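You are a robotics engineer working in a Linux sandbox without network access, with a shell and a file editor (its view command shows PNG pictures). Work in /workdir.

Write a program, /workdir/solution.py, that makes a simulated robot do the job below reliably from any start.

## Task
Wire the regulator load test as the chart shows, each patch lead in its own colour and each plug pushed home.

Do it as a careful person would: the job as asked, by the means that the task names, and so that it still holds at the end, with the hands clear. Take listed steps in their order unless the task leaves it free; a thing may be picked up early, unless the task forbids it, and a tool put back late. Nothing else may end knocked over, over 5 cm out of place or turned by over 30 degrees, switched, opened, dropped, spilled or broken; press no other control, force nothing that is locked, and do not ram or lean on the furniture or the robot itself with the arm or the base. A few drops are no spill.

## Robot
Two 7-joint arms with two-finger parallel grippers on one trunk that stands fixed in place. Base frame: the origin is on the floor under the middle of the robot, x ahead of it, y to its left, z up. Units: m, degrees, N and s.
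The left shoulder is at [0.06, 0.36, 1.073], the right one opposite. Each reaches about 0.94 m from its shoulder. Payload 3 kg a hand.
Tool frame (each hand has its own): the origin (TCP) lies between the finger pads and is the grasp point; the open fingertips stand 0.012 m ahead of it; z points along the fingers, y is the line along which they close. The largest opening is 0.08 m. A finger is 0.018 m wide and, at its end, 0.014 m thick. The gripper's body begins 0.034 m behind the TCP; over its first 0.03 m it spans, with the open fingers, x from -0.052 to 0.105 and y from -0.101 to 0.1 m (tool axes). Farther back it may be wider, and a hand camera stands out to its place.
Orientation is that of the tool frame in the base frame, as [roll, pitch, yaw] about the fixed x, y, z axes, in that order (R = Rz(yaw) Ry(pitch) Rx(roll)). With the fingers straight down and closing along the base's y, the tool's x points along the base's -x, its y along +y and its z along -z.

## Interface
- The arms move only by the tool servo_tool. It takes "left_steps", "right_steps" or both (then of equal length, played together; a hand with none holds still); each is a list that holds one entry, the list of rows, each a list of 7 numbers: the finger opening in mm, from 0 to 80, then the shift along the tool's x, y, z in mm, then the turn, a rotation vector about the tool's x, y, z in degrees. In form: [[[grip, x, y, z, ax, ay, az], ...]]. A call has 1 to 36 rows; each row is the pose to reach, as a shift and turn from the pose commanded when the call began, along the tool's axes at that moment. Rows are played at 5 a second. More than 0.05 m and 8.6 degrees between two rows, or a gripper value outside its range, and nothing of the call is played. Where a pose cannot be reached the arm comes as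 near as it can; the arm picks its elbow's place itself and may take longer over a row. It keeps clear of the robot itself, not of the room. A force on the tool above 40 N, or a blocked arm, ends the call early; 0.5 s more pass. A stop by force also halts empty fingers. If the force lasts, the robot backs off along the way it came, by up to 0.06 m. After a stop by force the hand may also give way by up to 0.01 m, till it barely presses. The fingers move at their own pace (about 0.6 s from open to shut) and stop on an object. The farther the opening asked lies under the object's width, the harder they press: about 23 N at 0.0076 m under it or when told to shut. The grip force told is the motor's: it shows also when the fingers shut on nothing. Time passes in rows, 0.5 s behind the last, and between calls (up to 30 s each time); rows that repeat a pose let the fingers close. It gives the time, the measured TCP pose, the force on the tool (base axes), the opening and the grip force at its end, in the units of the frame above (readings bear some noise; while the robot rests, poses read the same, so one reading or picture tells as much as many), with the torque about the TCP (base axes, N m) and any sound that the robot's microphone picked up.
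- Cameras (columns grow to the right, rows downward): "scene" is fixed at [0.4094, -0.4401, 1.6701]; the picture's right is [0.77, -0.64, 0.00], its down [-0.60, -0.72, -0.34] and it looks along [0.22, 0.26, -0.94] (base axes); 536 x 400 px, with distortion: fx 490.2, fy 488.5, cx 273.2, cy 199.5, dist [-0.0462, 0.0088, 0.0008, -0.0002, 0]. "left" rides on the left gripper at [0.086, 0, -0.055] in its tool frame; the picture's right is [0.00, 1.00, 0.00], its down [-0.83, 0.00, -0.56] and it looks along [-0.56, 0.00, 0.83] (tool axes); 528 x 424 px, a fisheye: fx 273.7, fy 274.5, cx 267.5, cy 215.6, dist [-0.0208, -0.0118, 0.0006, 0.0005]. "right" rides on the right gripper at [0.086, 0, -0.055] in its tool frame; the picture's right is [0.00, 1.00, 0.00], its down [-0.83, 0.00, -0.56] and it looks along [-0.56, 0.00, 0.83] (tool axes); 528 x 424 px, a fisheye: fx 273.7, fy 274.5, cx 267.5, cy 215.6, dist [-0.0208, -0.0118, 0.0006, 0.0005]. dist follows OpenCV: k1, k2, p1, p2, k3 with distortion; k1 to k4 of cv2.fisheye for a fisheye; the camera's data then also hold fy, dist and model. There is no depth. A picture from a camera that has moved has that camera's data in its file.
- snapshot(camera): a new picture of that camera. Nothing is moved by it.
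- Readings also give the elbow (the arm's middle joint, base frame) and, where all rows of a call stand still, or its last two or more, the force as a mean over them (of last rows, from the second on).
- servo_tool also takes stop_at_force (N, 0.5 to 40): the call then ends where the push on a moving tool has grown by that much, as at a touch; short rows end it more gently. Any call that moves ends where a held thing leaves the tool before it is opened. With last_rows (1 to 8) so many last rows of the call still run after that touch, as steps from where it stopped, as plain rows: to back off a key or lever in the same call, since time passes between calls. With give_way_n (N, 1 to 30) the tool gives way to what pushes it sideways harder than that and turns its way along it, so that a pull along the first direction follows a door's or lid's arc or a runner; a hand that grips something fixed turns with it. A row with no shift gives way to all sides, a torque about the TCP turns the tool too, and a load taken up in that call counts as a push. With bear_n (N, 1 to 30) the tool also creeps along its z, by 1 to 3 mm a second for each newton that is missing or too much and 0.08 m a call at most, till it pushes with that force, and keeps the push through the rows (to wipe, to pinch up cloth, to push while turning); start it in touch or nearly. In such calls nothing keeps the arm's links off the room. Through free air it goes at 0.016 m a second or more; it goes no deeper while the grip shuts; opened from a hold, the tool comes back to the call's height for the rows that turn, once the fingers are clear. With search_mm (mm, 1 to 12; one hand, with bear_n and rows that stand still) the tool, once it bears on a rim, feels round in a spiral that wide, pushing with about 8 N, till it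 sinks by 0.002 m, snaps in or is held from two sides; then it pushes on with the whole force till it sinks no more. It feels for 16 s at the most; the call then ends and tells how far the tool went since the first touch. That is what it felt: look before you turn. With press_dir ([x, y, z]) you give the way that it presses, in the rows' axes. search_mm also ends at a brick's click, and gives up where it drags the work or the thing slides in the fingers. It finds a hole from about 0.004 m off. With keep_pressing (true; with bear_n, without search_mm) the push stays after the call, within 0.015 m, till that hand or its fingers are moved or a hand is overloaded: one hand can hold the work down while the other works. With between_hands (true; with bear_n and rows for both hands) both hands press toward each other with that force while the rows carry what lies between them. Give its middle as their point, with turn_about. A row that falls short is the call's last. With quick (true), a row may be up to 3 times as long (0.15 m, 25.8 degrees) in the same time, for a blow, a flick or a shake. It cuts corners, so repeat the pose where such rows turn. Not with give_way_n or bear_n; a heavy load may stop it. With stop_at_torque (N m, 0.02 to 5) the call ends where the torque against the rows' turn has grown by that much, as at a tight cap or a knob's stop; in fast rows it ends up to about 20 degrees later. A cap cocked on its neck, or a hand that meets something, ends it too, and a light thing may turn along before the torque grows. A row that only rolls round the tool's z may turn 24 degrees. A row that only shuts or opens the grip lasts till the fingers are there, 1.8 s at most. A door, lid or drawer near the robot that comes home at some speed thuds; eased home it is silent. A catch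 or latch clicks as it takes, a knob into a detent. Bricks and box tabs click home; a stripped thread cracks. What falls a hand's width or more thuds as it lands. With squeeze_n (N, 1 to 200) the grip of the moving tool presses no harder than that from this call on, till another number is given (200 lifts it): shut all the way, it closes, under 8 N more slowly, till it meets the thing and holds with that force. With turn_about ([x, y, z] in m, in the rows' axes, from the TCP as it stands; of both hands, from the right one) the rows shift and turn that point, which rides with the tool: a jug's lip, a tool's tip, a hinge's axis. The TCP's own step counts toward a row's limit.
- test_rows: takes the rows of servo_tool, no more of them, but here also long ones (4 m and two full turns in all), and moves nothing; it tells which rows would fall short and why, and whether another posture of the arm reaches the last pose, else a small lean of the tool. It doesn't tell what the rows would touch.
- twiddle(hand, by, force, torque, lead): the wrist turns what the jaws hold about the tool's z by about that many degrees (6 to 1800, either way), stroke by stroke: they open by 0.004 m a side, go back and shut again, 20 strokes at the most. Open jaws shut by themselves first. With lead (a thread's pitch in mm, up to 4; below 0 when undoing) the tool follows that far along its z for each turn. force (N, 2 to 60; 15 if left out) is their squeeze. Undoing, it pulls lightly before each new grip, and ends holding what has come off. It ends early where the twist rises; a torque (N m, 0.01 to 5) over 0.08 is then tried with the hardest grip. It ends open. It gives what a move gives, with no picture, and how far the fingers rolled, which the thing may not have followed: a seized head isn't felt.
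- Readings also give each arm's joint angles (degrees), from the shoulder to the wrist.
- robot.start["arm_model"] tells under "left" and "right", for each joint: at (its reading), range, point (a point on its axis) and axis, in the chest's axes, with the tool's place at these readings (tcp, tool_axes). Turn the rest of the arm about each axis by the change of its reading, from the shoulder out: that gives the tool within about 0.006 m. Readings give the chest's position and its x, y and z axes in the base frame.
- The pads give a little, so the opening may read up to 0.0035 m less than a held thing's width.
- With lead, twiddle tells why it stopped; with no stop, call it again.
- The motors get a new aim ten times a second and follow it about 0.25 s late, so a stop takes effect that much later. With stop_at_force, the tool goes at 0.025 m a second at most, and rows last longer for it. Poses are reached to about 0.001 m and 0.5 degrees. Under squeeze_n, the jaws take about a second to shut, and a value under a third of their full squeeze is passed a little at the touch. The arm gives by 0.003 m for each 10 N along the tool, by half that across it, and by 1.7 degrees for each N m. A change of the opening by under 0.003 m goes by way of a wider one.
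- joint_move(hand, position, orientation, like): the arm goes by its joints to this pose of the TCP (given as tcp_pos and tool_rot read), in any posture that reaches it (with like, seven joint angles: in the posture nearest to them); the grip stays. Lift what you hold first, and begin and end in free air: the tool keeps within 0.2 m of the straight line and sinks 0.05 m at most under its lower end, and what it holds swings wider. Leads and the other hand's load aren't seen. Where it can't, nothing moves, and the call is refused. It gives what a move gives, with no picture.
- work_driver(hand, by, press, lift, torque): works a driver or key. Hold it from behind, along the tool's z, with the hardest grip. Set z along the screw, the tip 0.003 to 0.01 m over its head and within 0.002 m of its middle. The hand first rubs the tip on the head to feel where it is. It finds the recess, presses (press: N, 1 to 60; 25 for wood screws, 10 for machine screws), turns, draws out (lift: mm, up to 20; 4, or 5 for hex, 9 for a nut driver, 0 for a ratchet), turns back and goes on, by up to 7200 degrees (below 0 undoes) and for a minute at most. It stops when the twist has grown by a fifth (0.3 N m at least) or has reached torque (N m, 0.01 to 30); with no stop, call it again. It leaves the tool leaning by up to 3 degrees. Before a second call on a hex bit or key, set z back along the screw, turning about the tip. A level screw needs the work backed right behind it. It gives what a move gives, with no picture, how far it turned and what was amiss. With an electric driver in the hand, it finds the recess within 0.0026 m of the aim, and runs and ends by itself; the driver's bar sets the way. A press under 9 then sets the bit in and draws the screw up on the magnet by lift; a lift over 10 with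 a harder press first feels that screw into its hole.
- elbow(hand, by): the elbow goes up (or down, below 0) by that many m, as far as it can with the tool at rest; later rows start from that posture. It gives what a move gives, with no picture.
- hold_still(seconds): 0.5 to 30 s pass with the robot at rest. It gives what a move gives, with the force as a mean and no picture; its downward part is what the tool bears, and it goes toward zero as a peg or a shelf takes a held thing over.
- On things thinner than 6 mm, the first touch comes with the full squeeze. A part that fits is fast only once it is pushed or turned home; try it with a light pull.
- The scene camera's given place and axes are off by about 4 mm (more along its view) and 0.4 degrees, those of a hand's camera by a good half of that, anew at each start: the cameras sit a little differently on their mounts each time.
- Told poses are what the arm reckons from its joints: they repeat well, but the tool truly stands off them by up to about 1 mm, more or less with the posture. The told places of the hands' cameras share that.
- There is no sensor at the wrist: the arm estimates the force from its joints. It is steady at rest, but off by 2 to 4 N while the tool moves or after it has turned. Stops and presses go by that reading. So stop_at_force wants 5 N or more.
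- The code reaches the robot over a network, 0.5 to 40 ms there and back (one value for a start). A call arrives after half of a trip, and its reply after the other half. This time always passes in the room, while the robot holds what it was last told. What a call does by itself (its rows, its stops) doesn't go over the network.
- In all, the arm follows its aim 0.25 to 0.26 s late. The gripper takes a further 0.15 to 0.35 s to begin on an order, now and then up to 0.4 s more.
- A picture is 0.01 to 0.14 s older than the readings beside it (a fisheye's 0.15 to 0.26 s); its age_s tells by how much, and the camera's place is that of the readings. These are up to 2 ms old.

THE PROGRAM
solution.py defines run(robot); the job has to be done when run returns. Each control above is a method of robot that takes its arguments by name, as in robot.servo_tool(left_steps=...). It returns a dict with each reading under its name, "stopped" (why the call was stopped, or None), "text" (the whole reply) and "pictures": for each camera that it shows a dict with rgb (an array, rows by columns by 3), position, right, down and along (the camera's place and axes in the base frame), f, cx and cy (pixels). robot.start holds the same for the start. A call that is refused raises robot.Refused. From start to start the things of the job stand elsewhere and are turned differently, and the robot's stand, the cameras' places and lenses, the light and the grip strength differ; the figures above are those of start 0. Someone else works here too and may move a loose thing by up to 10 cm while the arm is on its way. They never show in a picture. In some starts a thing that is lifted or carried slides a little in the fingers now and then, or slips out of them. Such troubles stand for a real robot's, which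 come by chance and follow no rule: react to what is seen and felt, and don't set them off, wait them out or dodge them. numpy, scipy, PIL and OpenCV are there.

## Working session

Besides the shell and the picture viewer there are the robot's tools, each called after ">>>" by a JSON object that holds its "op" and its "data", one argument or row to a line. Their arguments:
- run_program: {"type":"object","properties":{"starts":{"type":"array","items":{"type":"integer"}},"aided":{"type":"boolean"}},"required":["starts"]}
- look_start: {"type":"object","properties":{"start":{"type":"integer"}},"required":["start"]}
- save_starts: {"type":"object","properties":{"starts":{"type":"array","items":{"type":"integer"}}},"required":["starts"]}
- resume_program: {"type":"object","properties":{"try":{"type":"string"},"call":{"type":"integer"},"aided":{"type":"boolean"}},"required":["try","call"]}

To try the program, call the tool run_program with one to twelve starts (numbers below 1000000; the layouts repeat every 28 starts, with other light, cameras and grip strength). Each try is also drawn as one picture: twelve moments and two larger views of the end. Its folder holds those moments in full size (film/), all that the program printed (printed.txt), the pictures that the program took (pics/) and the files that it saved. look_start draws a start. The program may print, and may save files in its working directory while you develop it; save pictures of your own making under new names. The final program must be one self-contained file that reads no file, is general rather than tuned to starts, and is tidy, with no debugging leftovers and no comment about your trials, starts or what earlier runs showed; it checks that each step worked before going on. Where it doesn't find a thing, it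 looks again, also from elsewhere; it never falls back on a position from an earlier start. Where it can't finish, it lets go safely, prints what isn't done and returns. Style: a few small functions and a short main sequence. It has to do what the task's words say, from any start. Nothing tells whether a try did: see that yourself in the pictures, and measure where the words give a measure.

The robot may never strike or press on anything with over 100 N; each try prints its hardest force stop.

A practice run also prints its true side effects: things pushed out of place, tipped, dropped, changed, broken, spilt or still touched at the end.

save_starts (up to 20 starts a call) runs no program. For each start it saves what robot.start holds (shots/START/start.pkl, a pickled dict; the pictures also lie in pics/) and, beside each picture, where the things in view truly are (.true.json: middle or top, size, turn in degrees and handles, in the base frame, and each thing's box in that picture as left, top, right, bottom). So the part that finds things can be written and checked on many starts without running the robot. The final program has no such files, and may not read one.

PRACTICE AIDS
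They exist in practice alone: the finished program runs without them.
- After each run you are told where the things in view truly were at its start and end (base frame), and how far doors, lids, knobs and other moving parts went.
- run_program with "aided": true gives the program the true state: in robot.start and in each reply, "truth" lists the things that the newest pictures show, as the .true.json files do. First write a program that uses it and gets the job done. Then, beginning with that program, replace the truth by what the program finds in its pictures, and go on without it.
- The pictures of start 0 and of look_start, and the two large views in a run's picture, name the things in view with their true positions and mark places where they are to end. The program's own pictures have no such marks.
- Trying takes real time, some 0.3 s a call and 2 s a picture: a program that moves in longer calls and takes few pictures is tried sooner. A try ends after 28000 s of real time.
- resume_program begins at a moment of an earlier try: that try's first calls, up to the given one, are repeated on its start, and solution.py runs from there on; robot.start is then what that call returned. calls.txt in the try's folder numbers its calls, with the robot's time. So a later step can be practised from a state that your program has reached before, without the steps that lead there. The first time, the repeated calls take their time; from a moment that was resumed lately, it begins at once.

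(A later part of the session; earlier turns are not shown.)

```bash
cd /workdir && wc -l main.py && sed -n 1,420p main.py
```

```text
1260 main.py
"""Wires the regulator load test with the right hand and its camera.

Each plug is found in two pictures and taken with the hand leaning over its lead, so that a quarter
turn stands it upright over its socket. A plug that can't be taken so is first laid where it can.
"""
from collections import Counter, namedtuple
from contextlib import suppress
from functools import cache, partial
from itertools import product

import cv2
import numpy as np
from scipy.optimize import least_squares
from scipy.spatial.transform import Rotation

# The chart: each lead's left and right socket, in the order of wiring.
CHART = {"black": ("SUPPLY -", "IN -"), "red": ("METER A", "SUPPLY +"), "yellow": ("METER COM", "IN +"),
         "green": ("OUT +", "LOAD +"), "blue": ("OUT -", "LOAD -")}
# Each socket's place to the left of the row's middle.
SOCKETS = {"METER A": 0.21, "METER COM": 0.17, "SUPPLY +": 0.108, "SUPPLY -": 0.068, "IN +": 0.009,
           "IN -": -0.031, "OUT -": -0.071, "OUT +": -0.111, "LOAD +": -0.17, "LOAD -": -0.21}
RED_SOCKETS = ("METER A", "SUPPLY +", "IN +", "OUT +", "LOAD +")
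TABLE, PANEL = 0.75, 0.788                           # heights of the table and of the sockets
FRONT_EDGE, RIGHT_EDGE, WALL = -0.29, -0.35, -0.37   # from the row's middle
PIN, MIDDLE, LENGTH = 0.016, 0.029, 0.054            # along a plug, from its tip
RADIUS, LEAD = 0.006, 0.28                           # a plug's radius, a lead's length
PROUD = 0.0019                                       # a plug that is seen to stand out more isn't home
LEAN = 40                                            # between fingers and pin, for plugging in
PINCH = np.array([-0.004, 0, 0.008])                 # where the fingertips hold a plug, in the tool frame
SHOULDER = np.array([0.06, -0.36, 1.073])
UP = np.array([0.0, 0.0, 1.0])
CELL = 0.002                                         # of the maps of the bench

Plug = namedtuple("Plug", "tip axis")                # the axis points from the lead to the pin's tip
Grasp = namedtuple("Grasp", "cost pos rot gap")
rng = np.random.default_rng(0)


# ---------------------------------------------------------------- geometry

def unit(v):
    return v / np.maximum(np.linalg.norm(v, axis=-1, keepdims=True), 1e-9)


def turn(axes, degrees):
    return Rotation.from_euler(axes, degrees, degrees=True).as_matrix()


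def attitude(yaw, tilt):
    """Tool axes; with no yaw, a tilt above zero points the fingers back toward the robot."""
    return turn("yz", [180 + tilt, yaw])


def direction(yaw, pitch):
    """A plug's axis; with no yaw, the pin points toward the robot, and down by the pitch."""
    yaw, pitch = np.broadcast_arrays(np.radians(yaw), np.radians(pitch))
    return -np.stack([np.cos(yaw) * np.cos(pitch), np.sin(yaw) * np.cos(pitch), np.sin(pitch)], -1)


def yaw_pitch(axis):
    return np.degrees([np.arctan2(-axis[1], -axis[0]), np.arctan2(-axis[2], np.hypot(*axis[:2]))])


def wrap(degrees):
    return (degrees + 180) % 360 - 180


def middle(plug):
    return plug.tip - MIDDLE * plug.axis


def lean(held):
    """The angle from the fingers to the pin of a plug that is given in the tool frame."""
    return np.degrees(np.arctan2(held.axis[..., 0], held.axis[..., 2]))


def lattice(xs, ys, zs):
    return np.stack(np.meshgrid(xs, ys, zs, indexing="ij"), -1)


def finger_drop(rot):
    """How far the fingertips' lowest edge is under the TCP."""
    return 0.009 * abs(rot[2, 0]) - 0.012 * rot[2, 2]


@cache
def hand_points(gap):
    """Points on the fingers, palm, wrist, camera and rear box, in the tool frame."""
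    across = np.arange(-102, 103, 12)
    parts = [lattice([-20, 0, 20], across, -36), lattice([-26, 26], across, [-52, -68]),
             lattice([-33, 33], across, [-84, -100]),
             lattice([-46, 46], [-30, -10, 10, 30], [-102, -118, -134]),
             lattice([-50, 0, 50], [-50, 0, 50], [-160, -210, -270]),
             lattice([-50, -39, -28], [-14, -7, 0, 7, 14], [-46, -52, -60, -74, -88]),
             lattice([80, 97], [-13, 0, 13], -48), lattice(112, [-13, 0, 13], -68)]
    for side in (-1, 1):
        parts.append(lattice(np.linspace(-9, 9, 7), side * (gap / 2 + np.linspace(0, 14, 6)), [12, 8, 3]))
        parts.append(lattice([-10, 10], side * (gap / 2 + 26), -22))
    return np.concatenate([part.reshape(-1, 3) for part in parts]) / 1000


def parts_in_view(gap):
    """The corners of convex pieces of the palm and fingers, in the tool frame."""
    parts = [lattice([-40, 19], [y, y + 10], [-36, -60]) for y in range(-100, 100, 10)]
    for side in (-1, 1):
        for corners in ([(0, 10), (12, 10), (0, -9), (14, -9)], [(4, -9), (14, -9), (8, -36), (27, -36), (27, -26)]):
            parts.append(np.array([(x, side * (gap / 2 + y), z) for x in (-9, 9) for y, z in corners]))
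    return [part / 1000 for part in parts]


def in_reach(pos, rot):
    """Whether the wrist of these poses is within the arm's length of the shoulder."""
    shoulder = (SHOULDER - pos) @ rot + [0, 0, 0.207]
    return np.hypot(np.hypot(shoulder[..., 0], shoulder[..., 1]) - 0.088, shoulder[..., 2]) < 0.70


# ---------------------------------------------------------------- pictures

class View:
    """A picture with its camera, the latter corrected by the shift and turn in `mount`."""

    def __init__(self, picture, mount=np.zeros(6)):
        self.picture = picture
        self.remount(mount)
        rows, cols = np.indices(picture["rgb"].shape[:2])
        self.hidden = np.uint8(np.hypot(cols - picture["cx"], rows - picture["cy"]) > 0.99 * picture["f"])
        self.light = np.log(cv2.GaussianBlur(picture["rgb"].astype(np.float32), (0, 0), 0.6) + 8)
        value = self.light.max(2)
        tint = (value - self.light.min(2)) + (value < np.median(value))
        grey = np.median(self.light[tint <= max(0.25, np.percentile(tint, 5))], 0)
        r, g, b = cv2.split(self.light - grey)
        hues = {"red": (r - np.maximum(g, b) - 0.15) / 0.55, "yellow": (np.minimum(r, g) - b - 0.13) / 0.35,
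                "green": (g - np.maximum(r, b) - 0.05) / 0.28, "blue": (b - np.maximum(r, g) - 0.18) / 0.32}
        self.colour = {name: np.clip(hue, 0, 1.3) for name, hue in hues.items()}
        hueless = np.clip(2.2 - 2 * sum(self.colour.values()), 0, 1)
        self.colour["black"] = np.maximum(grey.max() - value, 0) / 0.55 * hueless

    def remount(self, mount):
        axes = np.column_stack([self.picture[name] for name in ("right", "down", "along")])
        self.pos = self.picture["position"] + axes @ mount[:3]
        self.rot = axes @ Rotation.from_rotvec(mount[3:]).as_matrix()

    def project(self, points):
        """Columns and rows of points of the base frame."""
        lens, k = self.picture, [float(c) for c in self.picture["dist"]]
        x, y, z = np.moveaxis(((points - self.pos) @ self.rot).astype(np.float32), -1, 0)
        off = np.hypot(x, y) + 1e-9
        r = np.arctan2(off, z)
        if lens["model"] != "fisheye":
            r = np.tan(np.minimum(r, 1.0))
        scale = r * (1 + r * r * (k[0] + r * r * k[1])) / off
        if lens["model"] == "fisheye":
            scale += (r * r * r) ** 2 * r * (k[2] + r * r * k[3]) / off
        return lens["cx"] + lens["f"] * scale * x, lens["cy"] + lens["fy"] * scale * y

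    def sample(self, layer, points):
        """A layer's values at a 2-D array of points; NaN where they are unseen."""
        u, v = np.float32(self.project(points))
        values = cv2.remap(layer, u, v, cv2.INTER_LINEAR, borderMode=cv2.BORDER_REPLICATE)
        values[cv2.remap(self.hidden, u, v, cv2.INTER_NEAREST, borderValue=1) > 0] = np.nan
        return values

    def hide(self, corners):
        """Marks what lies behind a convex part of the hand as unseen."""
        pixels = np.column_stack(self.project(corners.reshape(-1, 3))).astype(np.int32)
        cv2.fillConvexPoly(self.hidden, cv2.convexHull(pixels), 1)


def disc(metres):
    size = int(metres / CELL) | 1
    return cv2.getStructuringElement(cv2.MORPH_ELLIPSE, (size, size))


def patches(view, colour, plane):
    """How much things narrower than 3 cm stand out in this colour on a plane; NaN where unseen."""
    flat = view.sample(view.colour[colour], plane)
    ground = cv2.morphologyEx(np.nan_to_num(flat, nan=9), cv2.MORPH_CLOSE, disc(0.008))
    flat -= cv2.morphologyEx(ground, cv2.MORPH_OPEN, disc(0.03))
    return flat / np.clip(cv2.dilate(np.nan_to_num(flat), disc(0.008)), 0.8, 1.5)


# Half a plug's outline, in mm: back from the tip, sideways, toward its rim, and the outward normal
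# (sideways, forward).
BODY = np.array([[s, 6.2, 0, 1, 0] for s in (18, 21, 25, 30, 35, 40)]
                + [[16, 3.2, 4.5, 0, 1], [16, 4.4, 3.4, 0, 1], [44, 4.7, 0, 0.8, -0.6],
                   [48, 2.9, 0, 1, 0], [52, 2.5, 0, 1, 0], [57, 1.9, 0, 1, 0]])
WHOLE = np.vstack([BODY, [[s, 2, 0, 1, 0] for s in (2, 5, 8, 11)], [0, 0.6, 1, 0, 1]])
SEATED = np.array([[s, 6, 0, 1, 0] for s in (20, 30, 39)] + [[48, 2.9, 0, 1, 0]]
                  + [[16, side, np.sqrt(36 - side ** 2), 0, 1] for side in (1.5, 3.2, 4.6)]
                  + [[42.5 + k, 5.7 - 0.7 * k, 0, 0.85, -0.5] for k in range(4)])


def outline(view, plugs, shape):
    """Points of the outlines that the plugs have in a view, and their normals."""
    back, side, rim, out, ahead = np.vstack([shape, shape * [1, -1, 1, -1, 1]]).T[..., None]
    tip, axis = plugs.tip[:, None], plugs.axis[:, None]
    sight = unit(tip - PIN * axis - view.pos)
    across = unit(np.cross(axis, sight))
    depth = np.cross(across, axis) * -np.sign(np.sum(axis * sight, -1, keepdims=True))
    return (tip + (side * across + rim * depth - back * axis) / 1000,
            out * across + ahead * np.cross(sight, across))


def likeness(view, colour, plugs):
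    """From 0 to 1: how well the plugs fill a patch of their colour that ends at a bare pin."""
    points, normals = outline(view, plugs, BODY)
    spine = plugs.tip[:, None] - np.array([[3], [8], [23], [29], [35], [41]]) / 1000 * plugs.axis[:, None]
    inner, outer, spine = (view.sample(view.colour[colour], p)
                           for p in (points - 0.002 * normals, points + 0.0025 * normals, spine))
    bare = spine[:, 2:].min(1) - spine[:, :2].mean(1)
    full = np.clip(spine[:, 2:].max(1) - np.fmin.reduce(outer, 1), 0.8, None)[:, None] * 0.8
    edges = np.clip(np.nan_to_num((inner - outer) / full, nan=0.5), -0.3, 1).reshape(-1, 2, len(BODY))
    return 0.5 * edges.mean((1, 2)) + 0.25 * edges.min(1).mean(1) + 0.25 * np.clip(bare / full[:, 0], 0, 1)


def sharpness(view, colour, plugs, shape=WHOLE):
    """How closely the plugs' outlines follow edges of the picture."""
    pixel = np.linalg.norm(plugs.tip[0] - view.pos) / view.picture["f"]
    points, normals = outline(view, plugs, shape)
    layers = np.dstack([view.light, view.colour[colour]])
    step = view.sample(layers, points - pixel * normals) - view.sample(layers, points + pixel * normals)
    edge = np.linalg.norm(step[..., :3], axis=-1)
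    coloured = np.tile(shape[:, 0] >= 1000 * PIN, 2)
    edge = np.where(coloured, 0.5 * edge + np.maximum(step[..., 3], 0), edge)
    return np.nan_to_num(edge / (edge + 0.6), nan=0.45).mean(1)


def match(view, colour, plugs):
    return (likeness(view, colour, plugs) + sharpness(view, colour, plugs)) / 2


def over_views(measure, views, colour, plugs):
    """The mean of a measure over the views that show each plug."""
    values = np.array([measure(view, colour, plugs) for view in views])
    return np.nansum(values, 0) / (np.isfinite(values).sum(0) + 0.05)


def climb(score, best, spread, rounds=9, count=300):
    """The parameters that score best, by a narrowing random search."""
    centre, cov = best, np.diag(np.square(spread))
    for _ in range(rounds):
        trials = np.vstack([best, rng.multivariate_normal(centre, cov, count, method="cholesky")])
        elite = trials[np.argsort(-score(trials))[:count // 10]]
        best, centre, cov = elite[0], elite.mean(0), 0.15 * cov + np.cov(elite.T)
    return best


def lying(params):
    """Plugs from rows of the body's middle, yaw and pitch."""
    axis = direction(params[..., 3], params[..., 4])
    return Plug(params[..., :3] + MIDDLE * axis, axis)


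def lowest(plugs):
    """The heights of the plugs' lowest points."""
    back, radius = np.array([[0, 0.017, 0.042, LENGTH], [0.002, RADIUS, RADIUS, 0.0025]])
    rise = plugs.axis[..., 2:]
    return (plugs.tip[..., 2:] - back * rise - radius * np.sqrt(1 - np.minimum(rise ** 2, 1))).min(-1)


def plausible(views, colour, params):
    """The likeness of plugs, a little less for those that don't rest on the table."""
    plugs = lying(params)
    height = lowest(plugs) - TABLE
    return (over_views(likeness, views, colour, plugs) - 40 * np.maximum(-height - 0.001, 0)
            - 0.05 * np.tanh(np.abs(height) / 0.01) - 0.0005 * np.abs(params[:, 4]))


def fit_plug(views, colour, guess):
    """The best fit to the views near a guess: its score (0 unless two views show it) and the plug."""
    def exact(params):
        return over_views(sharpness, views, colour, lying(params)) + 0.5 * plausible(views, colour, params)

    best = np.r_[middle(guess), yaw_pitch(guess.axis)]
    best = climb(lambda params: plausible(views, colour, params), best, [0.003] * 3 + [10, 8], 5)
    best = climb(exact, best, [0.001] * 3 + [3, 5])
    scores = np.ravel([match(view, colour, lying(best[None])) for view in views])
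    return np.nanmean(scores) if np.isfinite(scores).sum() > 1 else 0, lying(best)


def blobs(view, colour, plane):
    """Points of a plane behind which the view shows something of a plug's colour and width."""
    bulk = cv2.GaussianBlur(np.clip(np.nan_to_num(patches(view, colour, plane)) * 2 - 0.4, 0, 1), (0, 0), 2)
    while bulk.max() > 0.52:
        row, col = np.unravel_index(bulk.argmax(), bulk.shape)
        cv2.circle(bulk, (int(col), int(row)), 6, 0, -1)
        yield plane[row, col]


def find_plugs(views, colour, bench, anywhere=False):
    """The loose plugs of a colour, likeliest first; on the rig only if `anywhere`."""
    ways = np.array(list(product(range(0, 360, 15), (0, 20, 45, 70))))
    guesses = []
    for view in views:
        for spot in blobs(view, colour, bench.plane):
            ray = (view.pos - spot) / (view.pos - spot)[2]
            places = spot + np.arange(0.002, 0.1 if anywhere else 0.025, 0.005)[:, None] * ray
            places = places[(places[:, 2] > bench.lookup(bench.solid, places)) & bench.within(places, anywhere)]
            if len(places):
                params = np.array([np.r_[place, 0, 0] for place in places])[:, None] + np.pad(ways, [(0, 0), (3, 0)])
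                params = params.reshape(-1, 5)
                scores = plausible(views, colour, params)
                guesses.append((scores.max(), lying(params[scores.argmax()])))
    found = []
    for score, guess in sorted(guesses, key=lambda item: -item[0])[:16]:
        new = all(np.linalg.norm(middle(guess) - middle(p)) > 0.008 or guess.axis @ p.axis < 0.8 for _, p in found)
        if score > 0.25 and new:
            score, plug = fit_plug(views, colour, guess)
            found.append((score + bench.credit(colour, middle(plug)), plug))
    plugs = []
    for score, plug in sorted(found, key=lambda item: -item[0]):
        print("  cand", colour, round(score, 2), middle(plug).round(4), yaw_pitch(plug.axis).round(1))  # DEV
        known = plugs + bench.seated() + bench.passed_over[colour]
        if score > 0.56 and all(np.linalg.norm(middle(plug) - middle(p)) > 0.0105 for p in known):
            plugs.append(plug)
    return plugs[:len(bench.vacant(colour))]


def fit_held(view, colour, hand):
    """The score and place of the plug in the fingers: slid along its axis, or clearly turned."""
    held = hand.held

    def shifted(params):
        angle = np.radians(lean(held) + params[..., 2])
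        axis = np.stack([np.sin(angle), 0 * angle, np.cos(angle)], -1)
        shift = params[..., :1] * held.axis + params[..., 1:2] * np.cross(held.axis, [0, 1, 0])
        return Plug(held.tip + 0.032 * (axis - held.axis) + shift + params[..., 3:] * [0, 1, 0], axis)

    def score(params, scale):
        tip, axis = shifted(params)
        return (over_views(sharpness, [view], colour, Plug(hand.pos + tip @ hand.rot.T, axis @ hand.rot.T))
                - 0.004 * np.sum((params / scale) ** 2, 1))

    fits = []
    doubt = 0.07 if abs(lean(held) - LEAN) < 6 else 0.01
    for scale, handicap in (([0.004, 0.0001, 0.2, 0.0015], 0), ([0.004, 0.0015, 25, 0.0015], doubt)):
        best = climb(partial(score, scale=scale), np.zeros(4), scale, 10, 1000)
        fits.append((score(best[None], scale)[0] - handicap, best))
    print("  held fit", [(round(float(f[0]), 3), (f[1] * [1000, 1000, 1, 1000]).round(1).tolist()) for f in fits])  # DEV
    quality, best = max(fits, key=lambda fit: fit[0])
    return quality, shifted(best)


def seating(views, colour, socket):
    """How far a plug of that colour stands out of the socket; NaN if the views show none in it."""
    out = np.arange(-0.002, 0.012, 0.0002)
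    tips = socket + lattice(0.0, np.arange(-6, 7) * 0.0005, out - PIN).reshape(-1, 3)
    plugs = Plug(tips, np.tile(-UP, (len(tips), 1)))
    views = sorted(views, key=lambda view: np.linalg.norm(view.pos - socket))[:2]
    scores = np.mean([sharpness(view, colour, plugs, SEATED).reshape(-1, len(out)).max(0) for view in views], 0)
    print("  seating", colour, round(scores.max(), 2), "-", round(out[scores.argmax()] * 1000, 1))  # DEV
    return out[scores.argmax()] if scores.max() > 0.42 else np.nan


# ---------------------------------------------------------------- the bench

class Bench:
    """The rig's place, what is plugged in, and maps of heights round it (x back, y left)."""

    CORNER = np.array([-0.40, -0.52])

    def __init__(self, x, y, yaw):
        self.origin, self.yaw, self.rot = np.array([x, y, 0.0]), yaw, turn("z", yaw)
        self.plugged, self.tried, self.passed_over = set(), [], {colour: [] for colour in CHART}
        self.last_seen, self.proud = dict.fromkeys(CHART, self.origin), dict.fromkeys(SOCKETS, False)
        cells = lattice(np.arange(self.CORNER[0], 0.3, CELL), np.arange(self.CORNER[1], 0.6, CELL), TABLE + 0.004)
        self.plane = self.world(cells[:, :, 0])
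        self.x, self.y = cells[:, :, 0, 0], cells[:, :, 0, 1]
        self.solid = np.full(self.x.shape, TABLE)
        for front, back, half, top in ((-0.033, 0.083, 0.25, TABLE + 0.008), (-0.02, 0.07, 0.236, PANEL)):
            self.solid[(self.x > front) & (self.x < back) & (np.abs(self.y) < half)] = top
        self.clutter = {colour: np.zeros(self.x.shape) for colour in CHART}

    def world(self, points):
        return np.asarray(points) @ self.rot.T + self.origin

    def local(self, points):
        return (points - self.origin) @ self.rot

    def socket(self, name):
        return self.world([0, SOCKETS[name], PANEL])

    def vacant(self, colour):
        return [name for name in CHART[colour] if name not in self.plugged]

    def filled(self, colour):
        return [name for name in CHART[colour] if name in self.plugged]

    def undone(self):
        return [(colour, name) for colour in CHART for name in CHART[colour]
                if name not in self.plugged or self.proud[name]]

    def seated(self):
        return [Plug(self.socket(name) - PIN * UP, -UP) for name in self.plugged]

    def within(self, points, rig):
        """Whether points are over the part of the table where plugs can be, with or without the rig."""
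        x, y, _ = self.local(points).T
        back = 0.085 if rig else np.where(np.abs(y) > 0.28, 0.05, -0.025)
        return (FRONT_EDGE - 0.01 < x) & (x < back) & (RIGHT_EDGE - 0.01 < y) & (y < 0.36)

    def credit(self, colour, place):
        """What a sighting gains in the rig's shade, where a coiled lead's end hangs, or loses inside the rig."""
        near = any(np.linalg.norm(place - self.socket(name)) < 0.08 for name in self.filled(colour))
        return 0.07 * (near and self.local(place)[0] < -0.03) - (place[2] < self.lookup(self.solid, place) + 0.003)

    def lookup(self, heights, points):
        cell = np.rint((self.local(points)[..., :2] - self.CORNER) / CELL).astype(int)
        cell = np.clip(cell, 0, np.array(heights.shape) - 1)
        return heights[cell[..., 0], cell[..., 1]]

    def obstacles(self):
        """Heights that the hand has to stay over: rig, seated plugs, chart and wall, with margins."""
        heights = self.solid + np.where(self.solid > TABLE, 0.003, -0.001)
        heights[(np.abs(self.x - 0.042) < 0.015) & (np.abs(self.y + 0.05) < 0.047)] = PANEL + 0.02
        for name in self.plugged:
            heights[np.hypot(self.x, self.y - SOCKETS[name]) < 0.007] = PANEL + 0.044
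        heights = np.where(self.x > 0.08, PANEL + 2 * (self.x - 0.08), heights)
        heights[self.y < WALL + 0.004] = 2
        return cv2.dilate(heights, disc(0.008))
```

```bash
cd /workdir && sed -n 420,860p main.py
```

```text
        return cv2.dilate(heights, disc(0.008))

    def may_catch(self, sweep):
        """Whether a hand on this way could hook a lead that is plugged in at both ends and draw it taut."""
        spans = [sum(np.linalg.norm(sweep - self.socket(name) - 0.04 * UP, axis=-1) for name in ends)
                 for ends in CHART.values() if self.plugged.issuperset(ends)]
        return any(np.any((least < LEAD) & (span > np.maximum(least + 0.015, 0.18)))
                   for span, least in zip(spans, map(np.minimum.accumulate, spans)))

    def headroom(self, pos, height):
        """That height for the hand, or over the rig one that clears the seated plugs."""
        return 0.88 if self.local(pos)[0] > -0.015 else height

    def near_wall(self, sweep):
        """By how much the hand is too near the wall for a quick move, at each stage of its way."""
        return np.maximum(WALL + 0.025 - self.local(sweep)[..., 1].min(-1), 0)

    def note_clutter(self, views):
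        """Maps the plugs and leads on the table, as far as the views show it."""
        for colour, heights in self.clutter.items():
            least = np.fmin.reduce([patches(view, colour, self.plane) for view in views])
            mask = ((least > 0.5) & (self.solid == TABLE)).astype(np.uint8)
            thick = cv2.morphologyEx(mask, cv2.MORPH_OPEN, disc(0.009))
            seen = np.isfinite(least)
            heights[seen] = (mask * (TABLE + 0.004) + thick * 0.008)[seen]

    def clear_strip(self, colour, name):
        """The y beside that socket, if possible toward the lead's other one, where the fewest other leads lie."""
        others = sum(heights > 0 for lead, heights in self.clutter.items() if lead != colour)
        lying_at = self.y[(others > 0) & (np.abs(self.x + 0.13) < 0.08)]
        between = np.mean([SOCKETS[end] for end in CHART[colour]])
        strips = SOCKETS[name] + np.outer([-1, 1], np.arange(0.05, 0.11, 0.01)).ravel()
        return min(strips[np.abs(strips) < 0.21],
                   key=lambda y: np.exp(-((lying_at - y) / 0.03) ** 2).sum() + 500 * abs(y - between))

    def clutter_round(self, colour, plug):
        """The clutter without that plug and the start of its lead."""
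        offset = (self.plane - plug.tip)[..., :2]
        back = np.clip(-offset @ unit(plug.axis[:2]), 0, LENGTH)[..., None]
        away = np.linalg.norm(offset + back * unit(plug.axis[:2]), axis=-1)
        return np.max([heights * (away > (0.011 if name in (colour, "black") else 0))
                       for name, heights in self.clutter.items()], 0)


def rig_pattern(yaw, cell):
    """The red, yellow, green and blue of the rig's top, seen from above."""
    points = lattice(np.arange(-34, 35) * cell, np.arange(-85, 86) * cell, 0.0)[:, :, 0] @ turn("z", yaw)
    x, y = points[..., 0], points[..., 1]
    rings = sum(np.hypot(x, y - SOCKETS[name]) < 0.008 for name in RED_SOCKETS)
    boxes = [(np.abs(x - 0.025) < 0.045) & (np.abs(y - mid) < half)
             for mid, half in ((0.19, 0.045), (-0.05, 0.08), (0.09, 0.045))]
    pattern = np.dstack([10 * rings] + boxes).astype(np.float32)
    return pattern - pattern.mean((0, 1))


def spot_rig(views, cell=0.003):
    """The bench, to a few mm, from the colours of the instruments."""
    plane = lattice(np.arange(0.4, 1.05, cell), np.arange(-0.8, 0.4, cell), PANEL)[:, :, 0]
    seen = sum(np.nan_to_num(view.sample(np.dstack([view.colour[name] for name in ("red", "yellow", "green", "blue")]), plane))
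               for view in views)
    matches = {yaw: cv2.matchTemplate(seen, rig_pattern(yaw, cell), cv2.TM_CCORR) for yaw in range(-12, 13)}
    yaw = max(matches, key=lambda key: matches[key].max())
    row, col = np.unravel_index(matches[yaw].argmax(), matches[yaw].shape)
    return Bench(*plane[row + 34, col + 85, :2], yaw)


def spot_ring(view, near):
    """The pixel at the middle of the red socket near that point, or None."""
    steps = np.arange(-100, 101) * 0.00025
    plane = lattice(steps, steps, 0.0)[:, :, 0]
    radius = np.linalg.norm(plane[56:-56, 56:-56], axis=-1)
    ring = cv2.GaussianBlur(((radius > 0.0033) & (radius < 0.0082)).astype(np.float32), (0, 0), 2)
    red = view.sample(view.colour["red"], near + plane)
    if np.isnan(red).any() or red.max() < 0.3:
        return None
    fits = cv2.matchTemplate(red, ring - ring.mean(), cv2.TM_CCORR)
    row, col = np.unravel_index(fits.argmax(), fits.shape)
    if np.corrcoef(red[row:row + 89, col:col + 89].ravel(), ring.ravel())[0, 1] > 0.85:
        return np.array(view.project(near + plane[row + 44, col + 44]))
    return None


def calibrate(views, rough):
    """The bench and the camera's mount that fit the red sockets in all views, or None."""
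    marks = [(view, name, spot_ring(view, rough.socket(name))) for view in views for name in RED_SOCKETS]
    marks = [mark for mark in marks if mark[2] is not None]
    if len(marks) < 10:
        return None

    def misfit(p):
        for view in views:
            view.remount(p[4:] / 1000)
        origin, rot = rough.origin + p[:3] / 1000, turn("z", rough.yaw + p[3] / 5)
        errors = [view.project(origin + rot @ [0, SOCKETS[name], PANEL]) - pixel for view, name, pixel in marks]
        return np.r_[np.ravel(errors) / 0.6, p[2] / 0.4, p[4:7] / 1.5, p[7:] / 4]

    fit = least_squares(lambda p: misfit(p - 100), np.full(10, 100.0), loss="soft_l1", diff_step=1e-3)
    p = fit.x - 100
    print("calib", len(marks), p.round(1).tolist(), np.sqrt(np.mean(fit.fun ** 2)).round(2), rough.origin[:2] + p[:2] / 1000)  # DEV
    x, y = rough.origin[:2] + p[:2] / 1000
    return Bench(x, y, rough.yaw + p[3] / 5), p[4:] / 1000


# ---------------------------------------------------------------- the hand

class Blocked(Exception):
    """The hand didn't get to where it was sent."""


class Arm:
    """The arm's kinematics, for choosing postures that keep it off the wall on its right."""

    REST = np.array([20, 30, 0, 120, -8, 30, 0])
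    PULL = np.array([0, 0, 0.01, 0, 0.015, 0, 0.001])

    def __init__(self, model, chest):
        self.at, self.range, self.axes = (np.array(model[name]) for name in ("at", "range", "axis"))
        self.points, self.tcp = np.add(model["point"], chest), np.add(model["tcp"], chest)
        self.tool, self.wall = np.transpose(model["tool_axes"]), -np.inf

    def chain(self, angles):
        """The tool's pose and the joints' places."""
        rot, shift, joints = np.eye(3), np.zeros(3), []
        turns = Rotation.from_rotvec(unit(self.axes) * (angles - self.at)[:, None], degrees=True)
        for point, step in zip(self.points, turns.as_matrix()):
            joints.append(shift + rot @ point)
            rot = rot @ step
            shift = joints[-1] - rot @ point
        return shift + rot @ self.tcp, rot @ self.tool, np.array(joints)

    def posture(self, pos, rot):
        """The joint angles for a pose, with the elbow up and the wrist unflipped, or None."""
        def misfit(angles):
            tcp, axes, joints = self.chain(angles)
            near_wall = np.maximum(self.wall + np.array([0.17, 0.125]) - joints[[3, 5], 1], 0)
            return np.r_[1000 * (tcp - pos), 200 * (axes - rot).ravel(), 30 * near_wall,
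                         self.PULL * (angles - self.REST)]

        fit = least_squares(misfit, self.REST, bounds=(self.range + [1, -1]).T, max_nfev=40)
        return fit.x if np.abs(fit.fun).max() < 1 else None


class Hand:
    """One arm: its latest readings, straight moves and its camera."""

    def __init__(self, robot, side):
        self.robot, self.side, self.grip, self.mount, self.heard = robot, side, 80, np.zeros(6), ""
        self.arm = Arm(robot.start["arm_model"][side], robot.start["chest position"])
        self.shortfall, self.tare, self.held = np.zeros(3), np.zeros(3), None
        self.read(robot.start)

    def read(self, reply):
        self.pos = np.array(reply[self.side + "_tcp_pos"])
        self.rot = turn("xyz", reply[self.side + "_tool_rot"])
        self.gap, self.angles = reply[self.side + "_finger_gap"], np.array(reply[self.side + "_joint angles"])
        self.force = np.array(reply[self.side + "_contact_force"])
        self.heard += " " + str(reply.get("heard", ""))
        return reply["stopped"]

    def row(self, pos, rot):
        """The shift (mm) and turn (degrees) from here to a pose."""
        return np.r_[(pos - self.pos) @ self.rot * 1000, Rotation.from_matrix(self.rot.T @ rot).as_rotvec(degrees=True)]

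    def steps(self, rows):
        return {self.side + "_steps": [[[float(self.grip), *map(float, row)] for row in rows]]}

    def play(self, rows, **options):
        return self.read(self.robot.servo_tool(**self.steps(rows), **options))

    def move(self, pos, rot=None, grip=None, step=40, **options):
        """Goes straight to a pose by `step` mm a row; tells why it stopped early, if it did."""
        self.grip = self.grip if grip is None else grip
        rows = self.row(self.pos - self.shortfall, self.rot), self.row(pos - self.shortfall, self.rot if rot is None else rot)
        span = rows[1] - rows[0]
        count = min(int(max(np.linalg.norm(span[:3]) / step, np.linalg.norm(span[3:]) / np.clip(step, 4, 8))) + 1, 36)
        stopped = self.play(np.linspace(*rows, count + 1)[1:], **options)
        held_back = not stopped and np.linalg.norm(pos - self.pos) > 0.002
        self.shortfall = (pos - self.pos) * held_back    # the next rows count from the aim, not from the tool
        return stopped

    def nudge(self, shift):
        """Shifts the arm's aim by some mm, keeping the push that it has built up."""
        aim = self.pos + self.shortfall + shift / 1000
        stopped = self.play([np.r_[shift @ self.rot, 0, 0, 0]])
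        self.shortfall = (aim - self.pos) * (not stopped)

    def feel(self, pos, rot=None):
        """Goes slowly to a pose and stops at a light push or pull; tells whether it got there."""
        return not self.move(pos, rot, step=4.5, stop_at_force=10)

    def travel(self, pos, rot):
        """Goes to a pose by the joints, in legs short enough to keep near the straight line."""
        goal = self.arm.posture(pos, rot)
        if goal is None:
            raise Blocked
        bulge = np.linalg.norm(self.arm.chain((self.angles + goal) / 2)[0] - (self.pos + pos) / 2)
        legs = np.linspace(np.r_[self.pos, self.angles], np.r_[pos, goal], int(np.sqrt(bulge / 0.01)) + 2)
        for leg, axes in [(leg, self.arm.chain(leg[3:])[1]) for leg in legs[1:-1]] + [(legs[-1], rot)]:
            angles = Rotation.from_matrix(axes).as_euler("xyz", degrees=True)
            try:
                stopped = self.read(self.robot.joint_move(hand=self.side, position=leg[:3].tolist(),
                                                          orientation=angles.tolist(), like=leg[3:].tolist()))
                self.shortfall = np.zeros(3)
            except self.robot.Refused:
                stopped = not self.feel(leg[:3], axes)
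            if stopped:
                raise Blocked

    def mend_posture(self):
        """Brings the elbow and wrist back if they have swung aside, lest the arm go on to the wall."""
        goal = self.arm.posture(self.pos, self.rot)
        if goal is not None and np.abs(self.arm.chain(goal)[2] - self.arm.chain(self.angles)[2]).max() > 0.025:
            self.travel(self.pos, self.rot)

    def stages(self, pos, rot, count):
        """So many poses on the straight way from here to a pose."""
        rows = np.linspace(0, self.row(pos, rot), count)
        return list(zip(self.pos + rows[:, :3] @ self.rot.T / 1000,
                        self.rot @ Rotation.from_rotvec(rows[:, 3:], degrees=True).as_matrix()))

    def sweep(self, pos, rot):
        """Points that the hand passes on its way to a pose."""
        return np.array([at + hand_points(40) @ axes.T for at, axes in self.stages(pos, rot, 9)])

    def set_grip(self, grip):
        if grip != self.grip:
            self.grip = grip
            self.play(np.zeros((2, 6)))

    def let_go(self):
        self.held = None
        self.set_grip(20)

    def squeeze(self, force):
        self.play(np.zeros((3, 6)), squeeze_n=force)

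    def press(self, force, search):
        """Bears down, feeling round for a hole."""
        self.play(np.zeros((2, 6)), bear_n=force, search_mm=search, press_dir=(-UP @ self.rot).tolist())

    def reaches(self, pos, rot):
        return self.arm.posture(pos, rot) is not None

    def rise(self, height):
        if self.pos[2] < height - 0.005:
            self.feel(np.r_[self.pos[:2], height])

    def holds(self):
        return 0.009 < self.gap < 0.0135

    def depth(self):
        """How far the held plug's tip is under the sockets' rims."""
        return PANEL - (self.pos + self.rot @ self.held.tip)[2]

    def look(self, masked=True):
        """A view, once the arm has come to rest."""
        self.read(self.robot.hold_still(seconds=0.6))
        view = View(self.robot.snapshot(camera=self.side)["pictures"][self.side], self.mount)
        for part in parts_in_view(self.gap * 1000) if masked else []:
            view.hide(self.pos + part @ self.rot.T)
        return view


def go_straight(hand, bench, pos, rot):
    """Goes to a pose by the joints in free air, by feel near the wall and where a lead may catch."""
    for goal in (pos, np.r_[pos[:2], max(pos[2], hand.pos[2])]):
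        sweep = hand.sweep(goal, rot)
        if not (bench.may_catch(sweep) or bench.near_wall(sweep).max() > 0.005) and hand.reaches(goal, rot):
            hand.travel(goal, rot)
            if goal is pos:
                return
    if not hand.reaches(pos, rot):
        raise Blocked
    for stage in hand.stages(pos, rot, int(np.linalg.norm(hand.row(pos, rot)[3:]) / 17) + 2)[1:]:
        if not hand.feel(*stage):
            raise Blocked
        hand.mend_posture()


def go(hand, bench, pos, rot):
    """Goes to a pose, stepping away from the wall for a turn that would swing the hand into it."""
    lack, left = bench.near_wall(hand.sweep(pos, rot)), bench.rot[:, 1]
    if lack.max() > max(lack[0], lack[-1]) + 0.002:
        go_straight(hand, bench, hand.pos + lack[:6].max() * left, hand.rot)
        go_straight(hand, bench, pos + lack[3:].max() * left, rot)
    go_straight(hand, bench, pos, rot)


def station(hand, bench, x, y, z, tilt, yaw=0):
    """This pose of the bench's frame, or the nearest toward the middle that the arm reaches."""
    pos, rot = bench.world([x, max(y, WALL + 0.135), z]), attitude(bench.yaw + yaw, tilt)
    nearer = np.linspace(pos, [0.5, bench.origin[1], z], 25)
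    return next((p for p in nearer if in_reach(p, rot) and hand.reaches(p, rot)), pos), rot


def get_clear(hand, bench):
    """Draws the hand out from among the leads; one that catches is tipped off on another way out."""
    hand.rise(bench.headroom(hand.pos, 0.84))
    y = bench.local(hand.pos)[1]
    if not bench.may_catch(hand.sweep(*station(hand, bench, -0.14, y, 0.92, -10))):
        return
    low, high = [(-0.08, y, 0.83, 10), (-0.16, y, 0.83, 30)], [(-0.04, y, 0.86, -30), (-0.04, y, 0.93, -30)]
    for way in ([], low, high, [(-0.06, y + 0.05, 0.85, 0, 40)], [(-0.06, y - 0.05, 0.85, 0, -40)]):
        try:
            for pose in way + [(-0.14, y, 0.92, -10)]:
                start = hand.pos
                go(hand, bench, *station(hand, bench, *pose))
            return
        except Blocked:
            print("  CAUGHT", np.round(pose, 2).tolist())  # DEV
            hand.look()  # DEV
            hand.move(hand.pos + np.clip(start - hand.pos, -0.01, 0.01), step=4)
    hand.let_go()
    if hand.move(*station(hand, bench, -0.14, y, 0.95, 0), step=4, stop_at_force=25):
        raise Blocked


def look_from(hand, bench, x, y, z, tilt=5, yaw=0):
    """A view with the open hand at this pose of the bench's frame."""
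    go(hand, bench, *station(hand, bench, x, y, z, tilt, yaw))
    hand.set_grip(80)
    return hand.look()


def survey(robot, hand):
    """Finds the rig and calibrates the hand's camera on it; gives the bench, or None."""
    views = [View(picture) for picture in robot.start["pictures"].values()]
    for y in (-0.2, -0.4, 0.0):
        rough = spot_rig(views)
        hand.arm.wall = rough.origin[1] + WALL
        views = [look_from(hand, rough, -0.15, side, 0.95) for side in (-0.2, 0, 0.2)]
        rough = spot_rig(views)
        views += [look_from(hand, rough, *pose) for pose in (
            (-0.05, 0.13, 0.89, -35), (-0.06, 0.06, 0.89, 0, -35), (-0.06, -0.1, 0.89, 0, 35), (-0.05, -0.1, 0.89, -35))]
        fit = calibrate(views, rough)
        if fit:
            bench, hand.mount = fit
            hand.arm.wall = bench.origin[1] + WALL
            bench.note_clutter(views[:3])
            for colour in CHART:
                for plug in find_plugs(views[:3], colour, bench)[:1]:
                    bench.last_seen[colour] = middle(plug)
            return bench
        hand.travel(np.array([0.55, y, 1.08]), attitude(0, 0))
        views = [hand.look(), View(robot.snapshot(camera="scene")["pictures"]["scene"])]
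    return None


def seek(hand, bench, colour):
    """Yields sightings of a lead's loose plugs: near its last place first, then all over the bench."""
    first = np.clip(bench.local(bench.last_seen[colour])[1], -0.18, 0.25)
    for x, y, z in ((-0.13, first, 0.94), (-0.15, -0.17, 0.97), (-0.15, 0.2, 0.97), (-0.2, 0, 0.97)):
        sides = sorted((y - 0.06, y + 0.06), key=lambda side: abs(side - bench.local(hand.pos)[1]))
        views = [look_from(hand, bench, x, side, z) for side in sides]
        bench.note_clutter(views)
        yield find_plugs(views, colour, bench)
        views.append(look_from(hand, bench, -0.02, y, 0.99, 15))
        yield find_plugs(views, colour, bench, anywhere=True)
    bench.passed_over[colour].clear()


# ---------------------------------------------------------------- taking a plug

def in_tool(plug, pos, rot):
    """A plug in the tool frame, once the fingers have shut on it at this pose."""
    axis = unit(plug.axis @ rot * [1, 0, 1])
    return Plug((middle(plug) - pos) @ rot * [1, 0, 1] + MIDDLE * axis, axis)


def hold(angle, ahead, out):
    """A plug in the tool frame at this lean, its middle ahead of the TCP and out toward the fingertips."""
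    axis = turn("y", angle)[:, 2]
    return Plug((MIDDLE + ahead) * axis + out * np.sign(angle) * np.cross(axis, [0, 1, 0]), axis)


def grasp_place(plug, rot, ahead=0.0, deeper=0.0):
    """The TCP's place for taking a plug with the very fingertips, so that the hand can lean over it."""
    angle = lean(Plug(None, plug.axis @ rot))
    held = hold(angle, ahead + np.interp(abs(angle), (LEAN, 140), (0.005, -0.007)),
                np.interp(abs(angle), (LEAN, 70, 90, 110), (0.0086, 0.0115, 0.0105, 0.0115)) - deeper)
    pos = middle(plug) - rot @ middle(held)
    pos[..., 2] = np.maximum(pos[..., 2], TABLE + finger_drop(rot))
    return pos


def crowding(bench, clutter, points):
    """How deep, in mm summed over the points, the hand reaches into plugs and leads."""
    return 1000 * np.maximum(bench.lookup(clutter, points) - points[..., 2], 0).sum(-1)


def grasps(bench, colour, plug):
    """The ways to take a plug that keep the hand off the rig, best first."""
    obstacles, clutter, free = bench.obstacles(), bench.clutter_round(colour, plug), []
    for yaw, tilt in product(wrap(yaw_pitch(plug.axis)[0] + np.arange(0, 360, 15)), range(-40, 91 - LEAN, 10)):
        rot = attitude(yaw, tilt)
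        angle, skew = lean(Plug(None, plug.axis @ rot)), np.arcsin(min(abs(plug.axis @ rot[:, 1]), 1))
        if not (-110 < yaw < 170 and LEAN - 8 < abs(angle) < 125 and skew < 1.06):
            continue
        cost = 3 * skew + abs(abs(angle) - LEAN) / 50 + 3 * (angle < 0) + skew * abs(abs(angle) - 90) / 15
        for ahead, play in product((0, -0.005, 0.005), (10, 6)):
            pos, gap = grasp_place(plug, rot, ahead, 0.005 * min(skew, 0.5)), 12 / np.cos(skew) + 18 * np.tan(skew) + play
            points = pos + np.vstack([hand_points(round(gap)), hand_points(14)]) @ rot.T
            if in_reach(pos, rot) and np.all(points[:, 2] > bench.lookup(obstacles, points)):
                free.append(Grasp(cost + 150 * abs(ahead) + (10 - play) / 20 + crowding(bench, clutter, points) / 15,
                                  pos, rot, gap))
    return sorted(free, key=lambda grasp: grasp.cost)


def alike(grasp, other):
    return np.linalg.norm(grasp.pos - other.pos) < 0.015 and np.trace(grasp.rot.T @ other.rot) > 2.85


def best_grasp(hand, bench, colour, plug, planned=None):
    """The best grasp in reach, favouring the planned one and shunning those that were tried in vain."""
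    def cost(grasp):
        return grasp.cost + sum((-0.7 if other is planned else 1) * alike(grasp, other) for other in bench.tried)

    options = sorted(grasps(bench, colour, plug), key=cost)
    return next((grasp._replace(cost=cost(grasp)) for grasp in options[:4] + options[4::3]
                 if all(hand.reaches(grasp.pos + height * UP, grasp.rot) for height in (-0.005, 0.085))), None)


def look_closely(hand, bench, colour, plug, grasp):
    """Measures a plug from beside and from over its grasp; None if it is no longer there."""
    aside = grasp.rot[:, 1] * np.sign(grasp.rot[:, 1] @ (bench.world([-0.3, -0.1, TABLE]) - grasp.pos))
    over = grasp.pos + 0.085 * UP
    beside = [over + shift * way for way in (aside, bench.rot[:, 1]) for shift in (0.1, 0.07, 0.04)]
    beside = [pos for pos in beside if not bench.near_wall(pos + hand_points(4) @ grasp.rot.T)]
    hand.set_grip(4)
    go(hand, bench, next((pos for pos in beside if hand.reaches(pos, grasp.rot)), over), grasp.rot)
    views = [hand.look()]
    go(hand, bench, grasp.pos + 0.07 * UP, grasp.rot)
    if hand.move(grasp.pos + 0.025 * UP, grasp.rot, grip=45, step=5, stop_at_force=10):
        raise Blocked
    views.append(hand.look())
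    guess, (score, plug) = plug, fit_plug(views, colour, plug)
    print("  close", colour, round(score, 2), middle(plug).round(4), yaw_pitch(plug.axis).round(1))  # DEV
    if score < 0.44:
        bench.passed_over[colour].append(guess)
        return None
    yaw, pitch = yaw_pitch(plug.axis)
```

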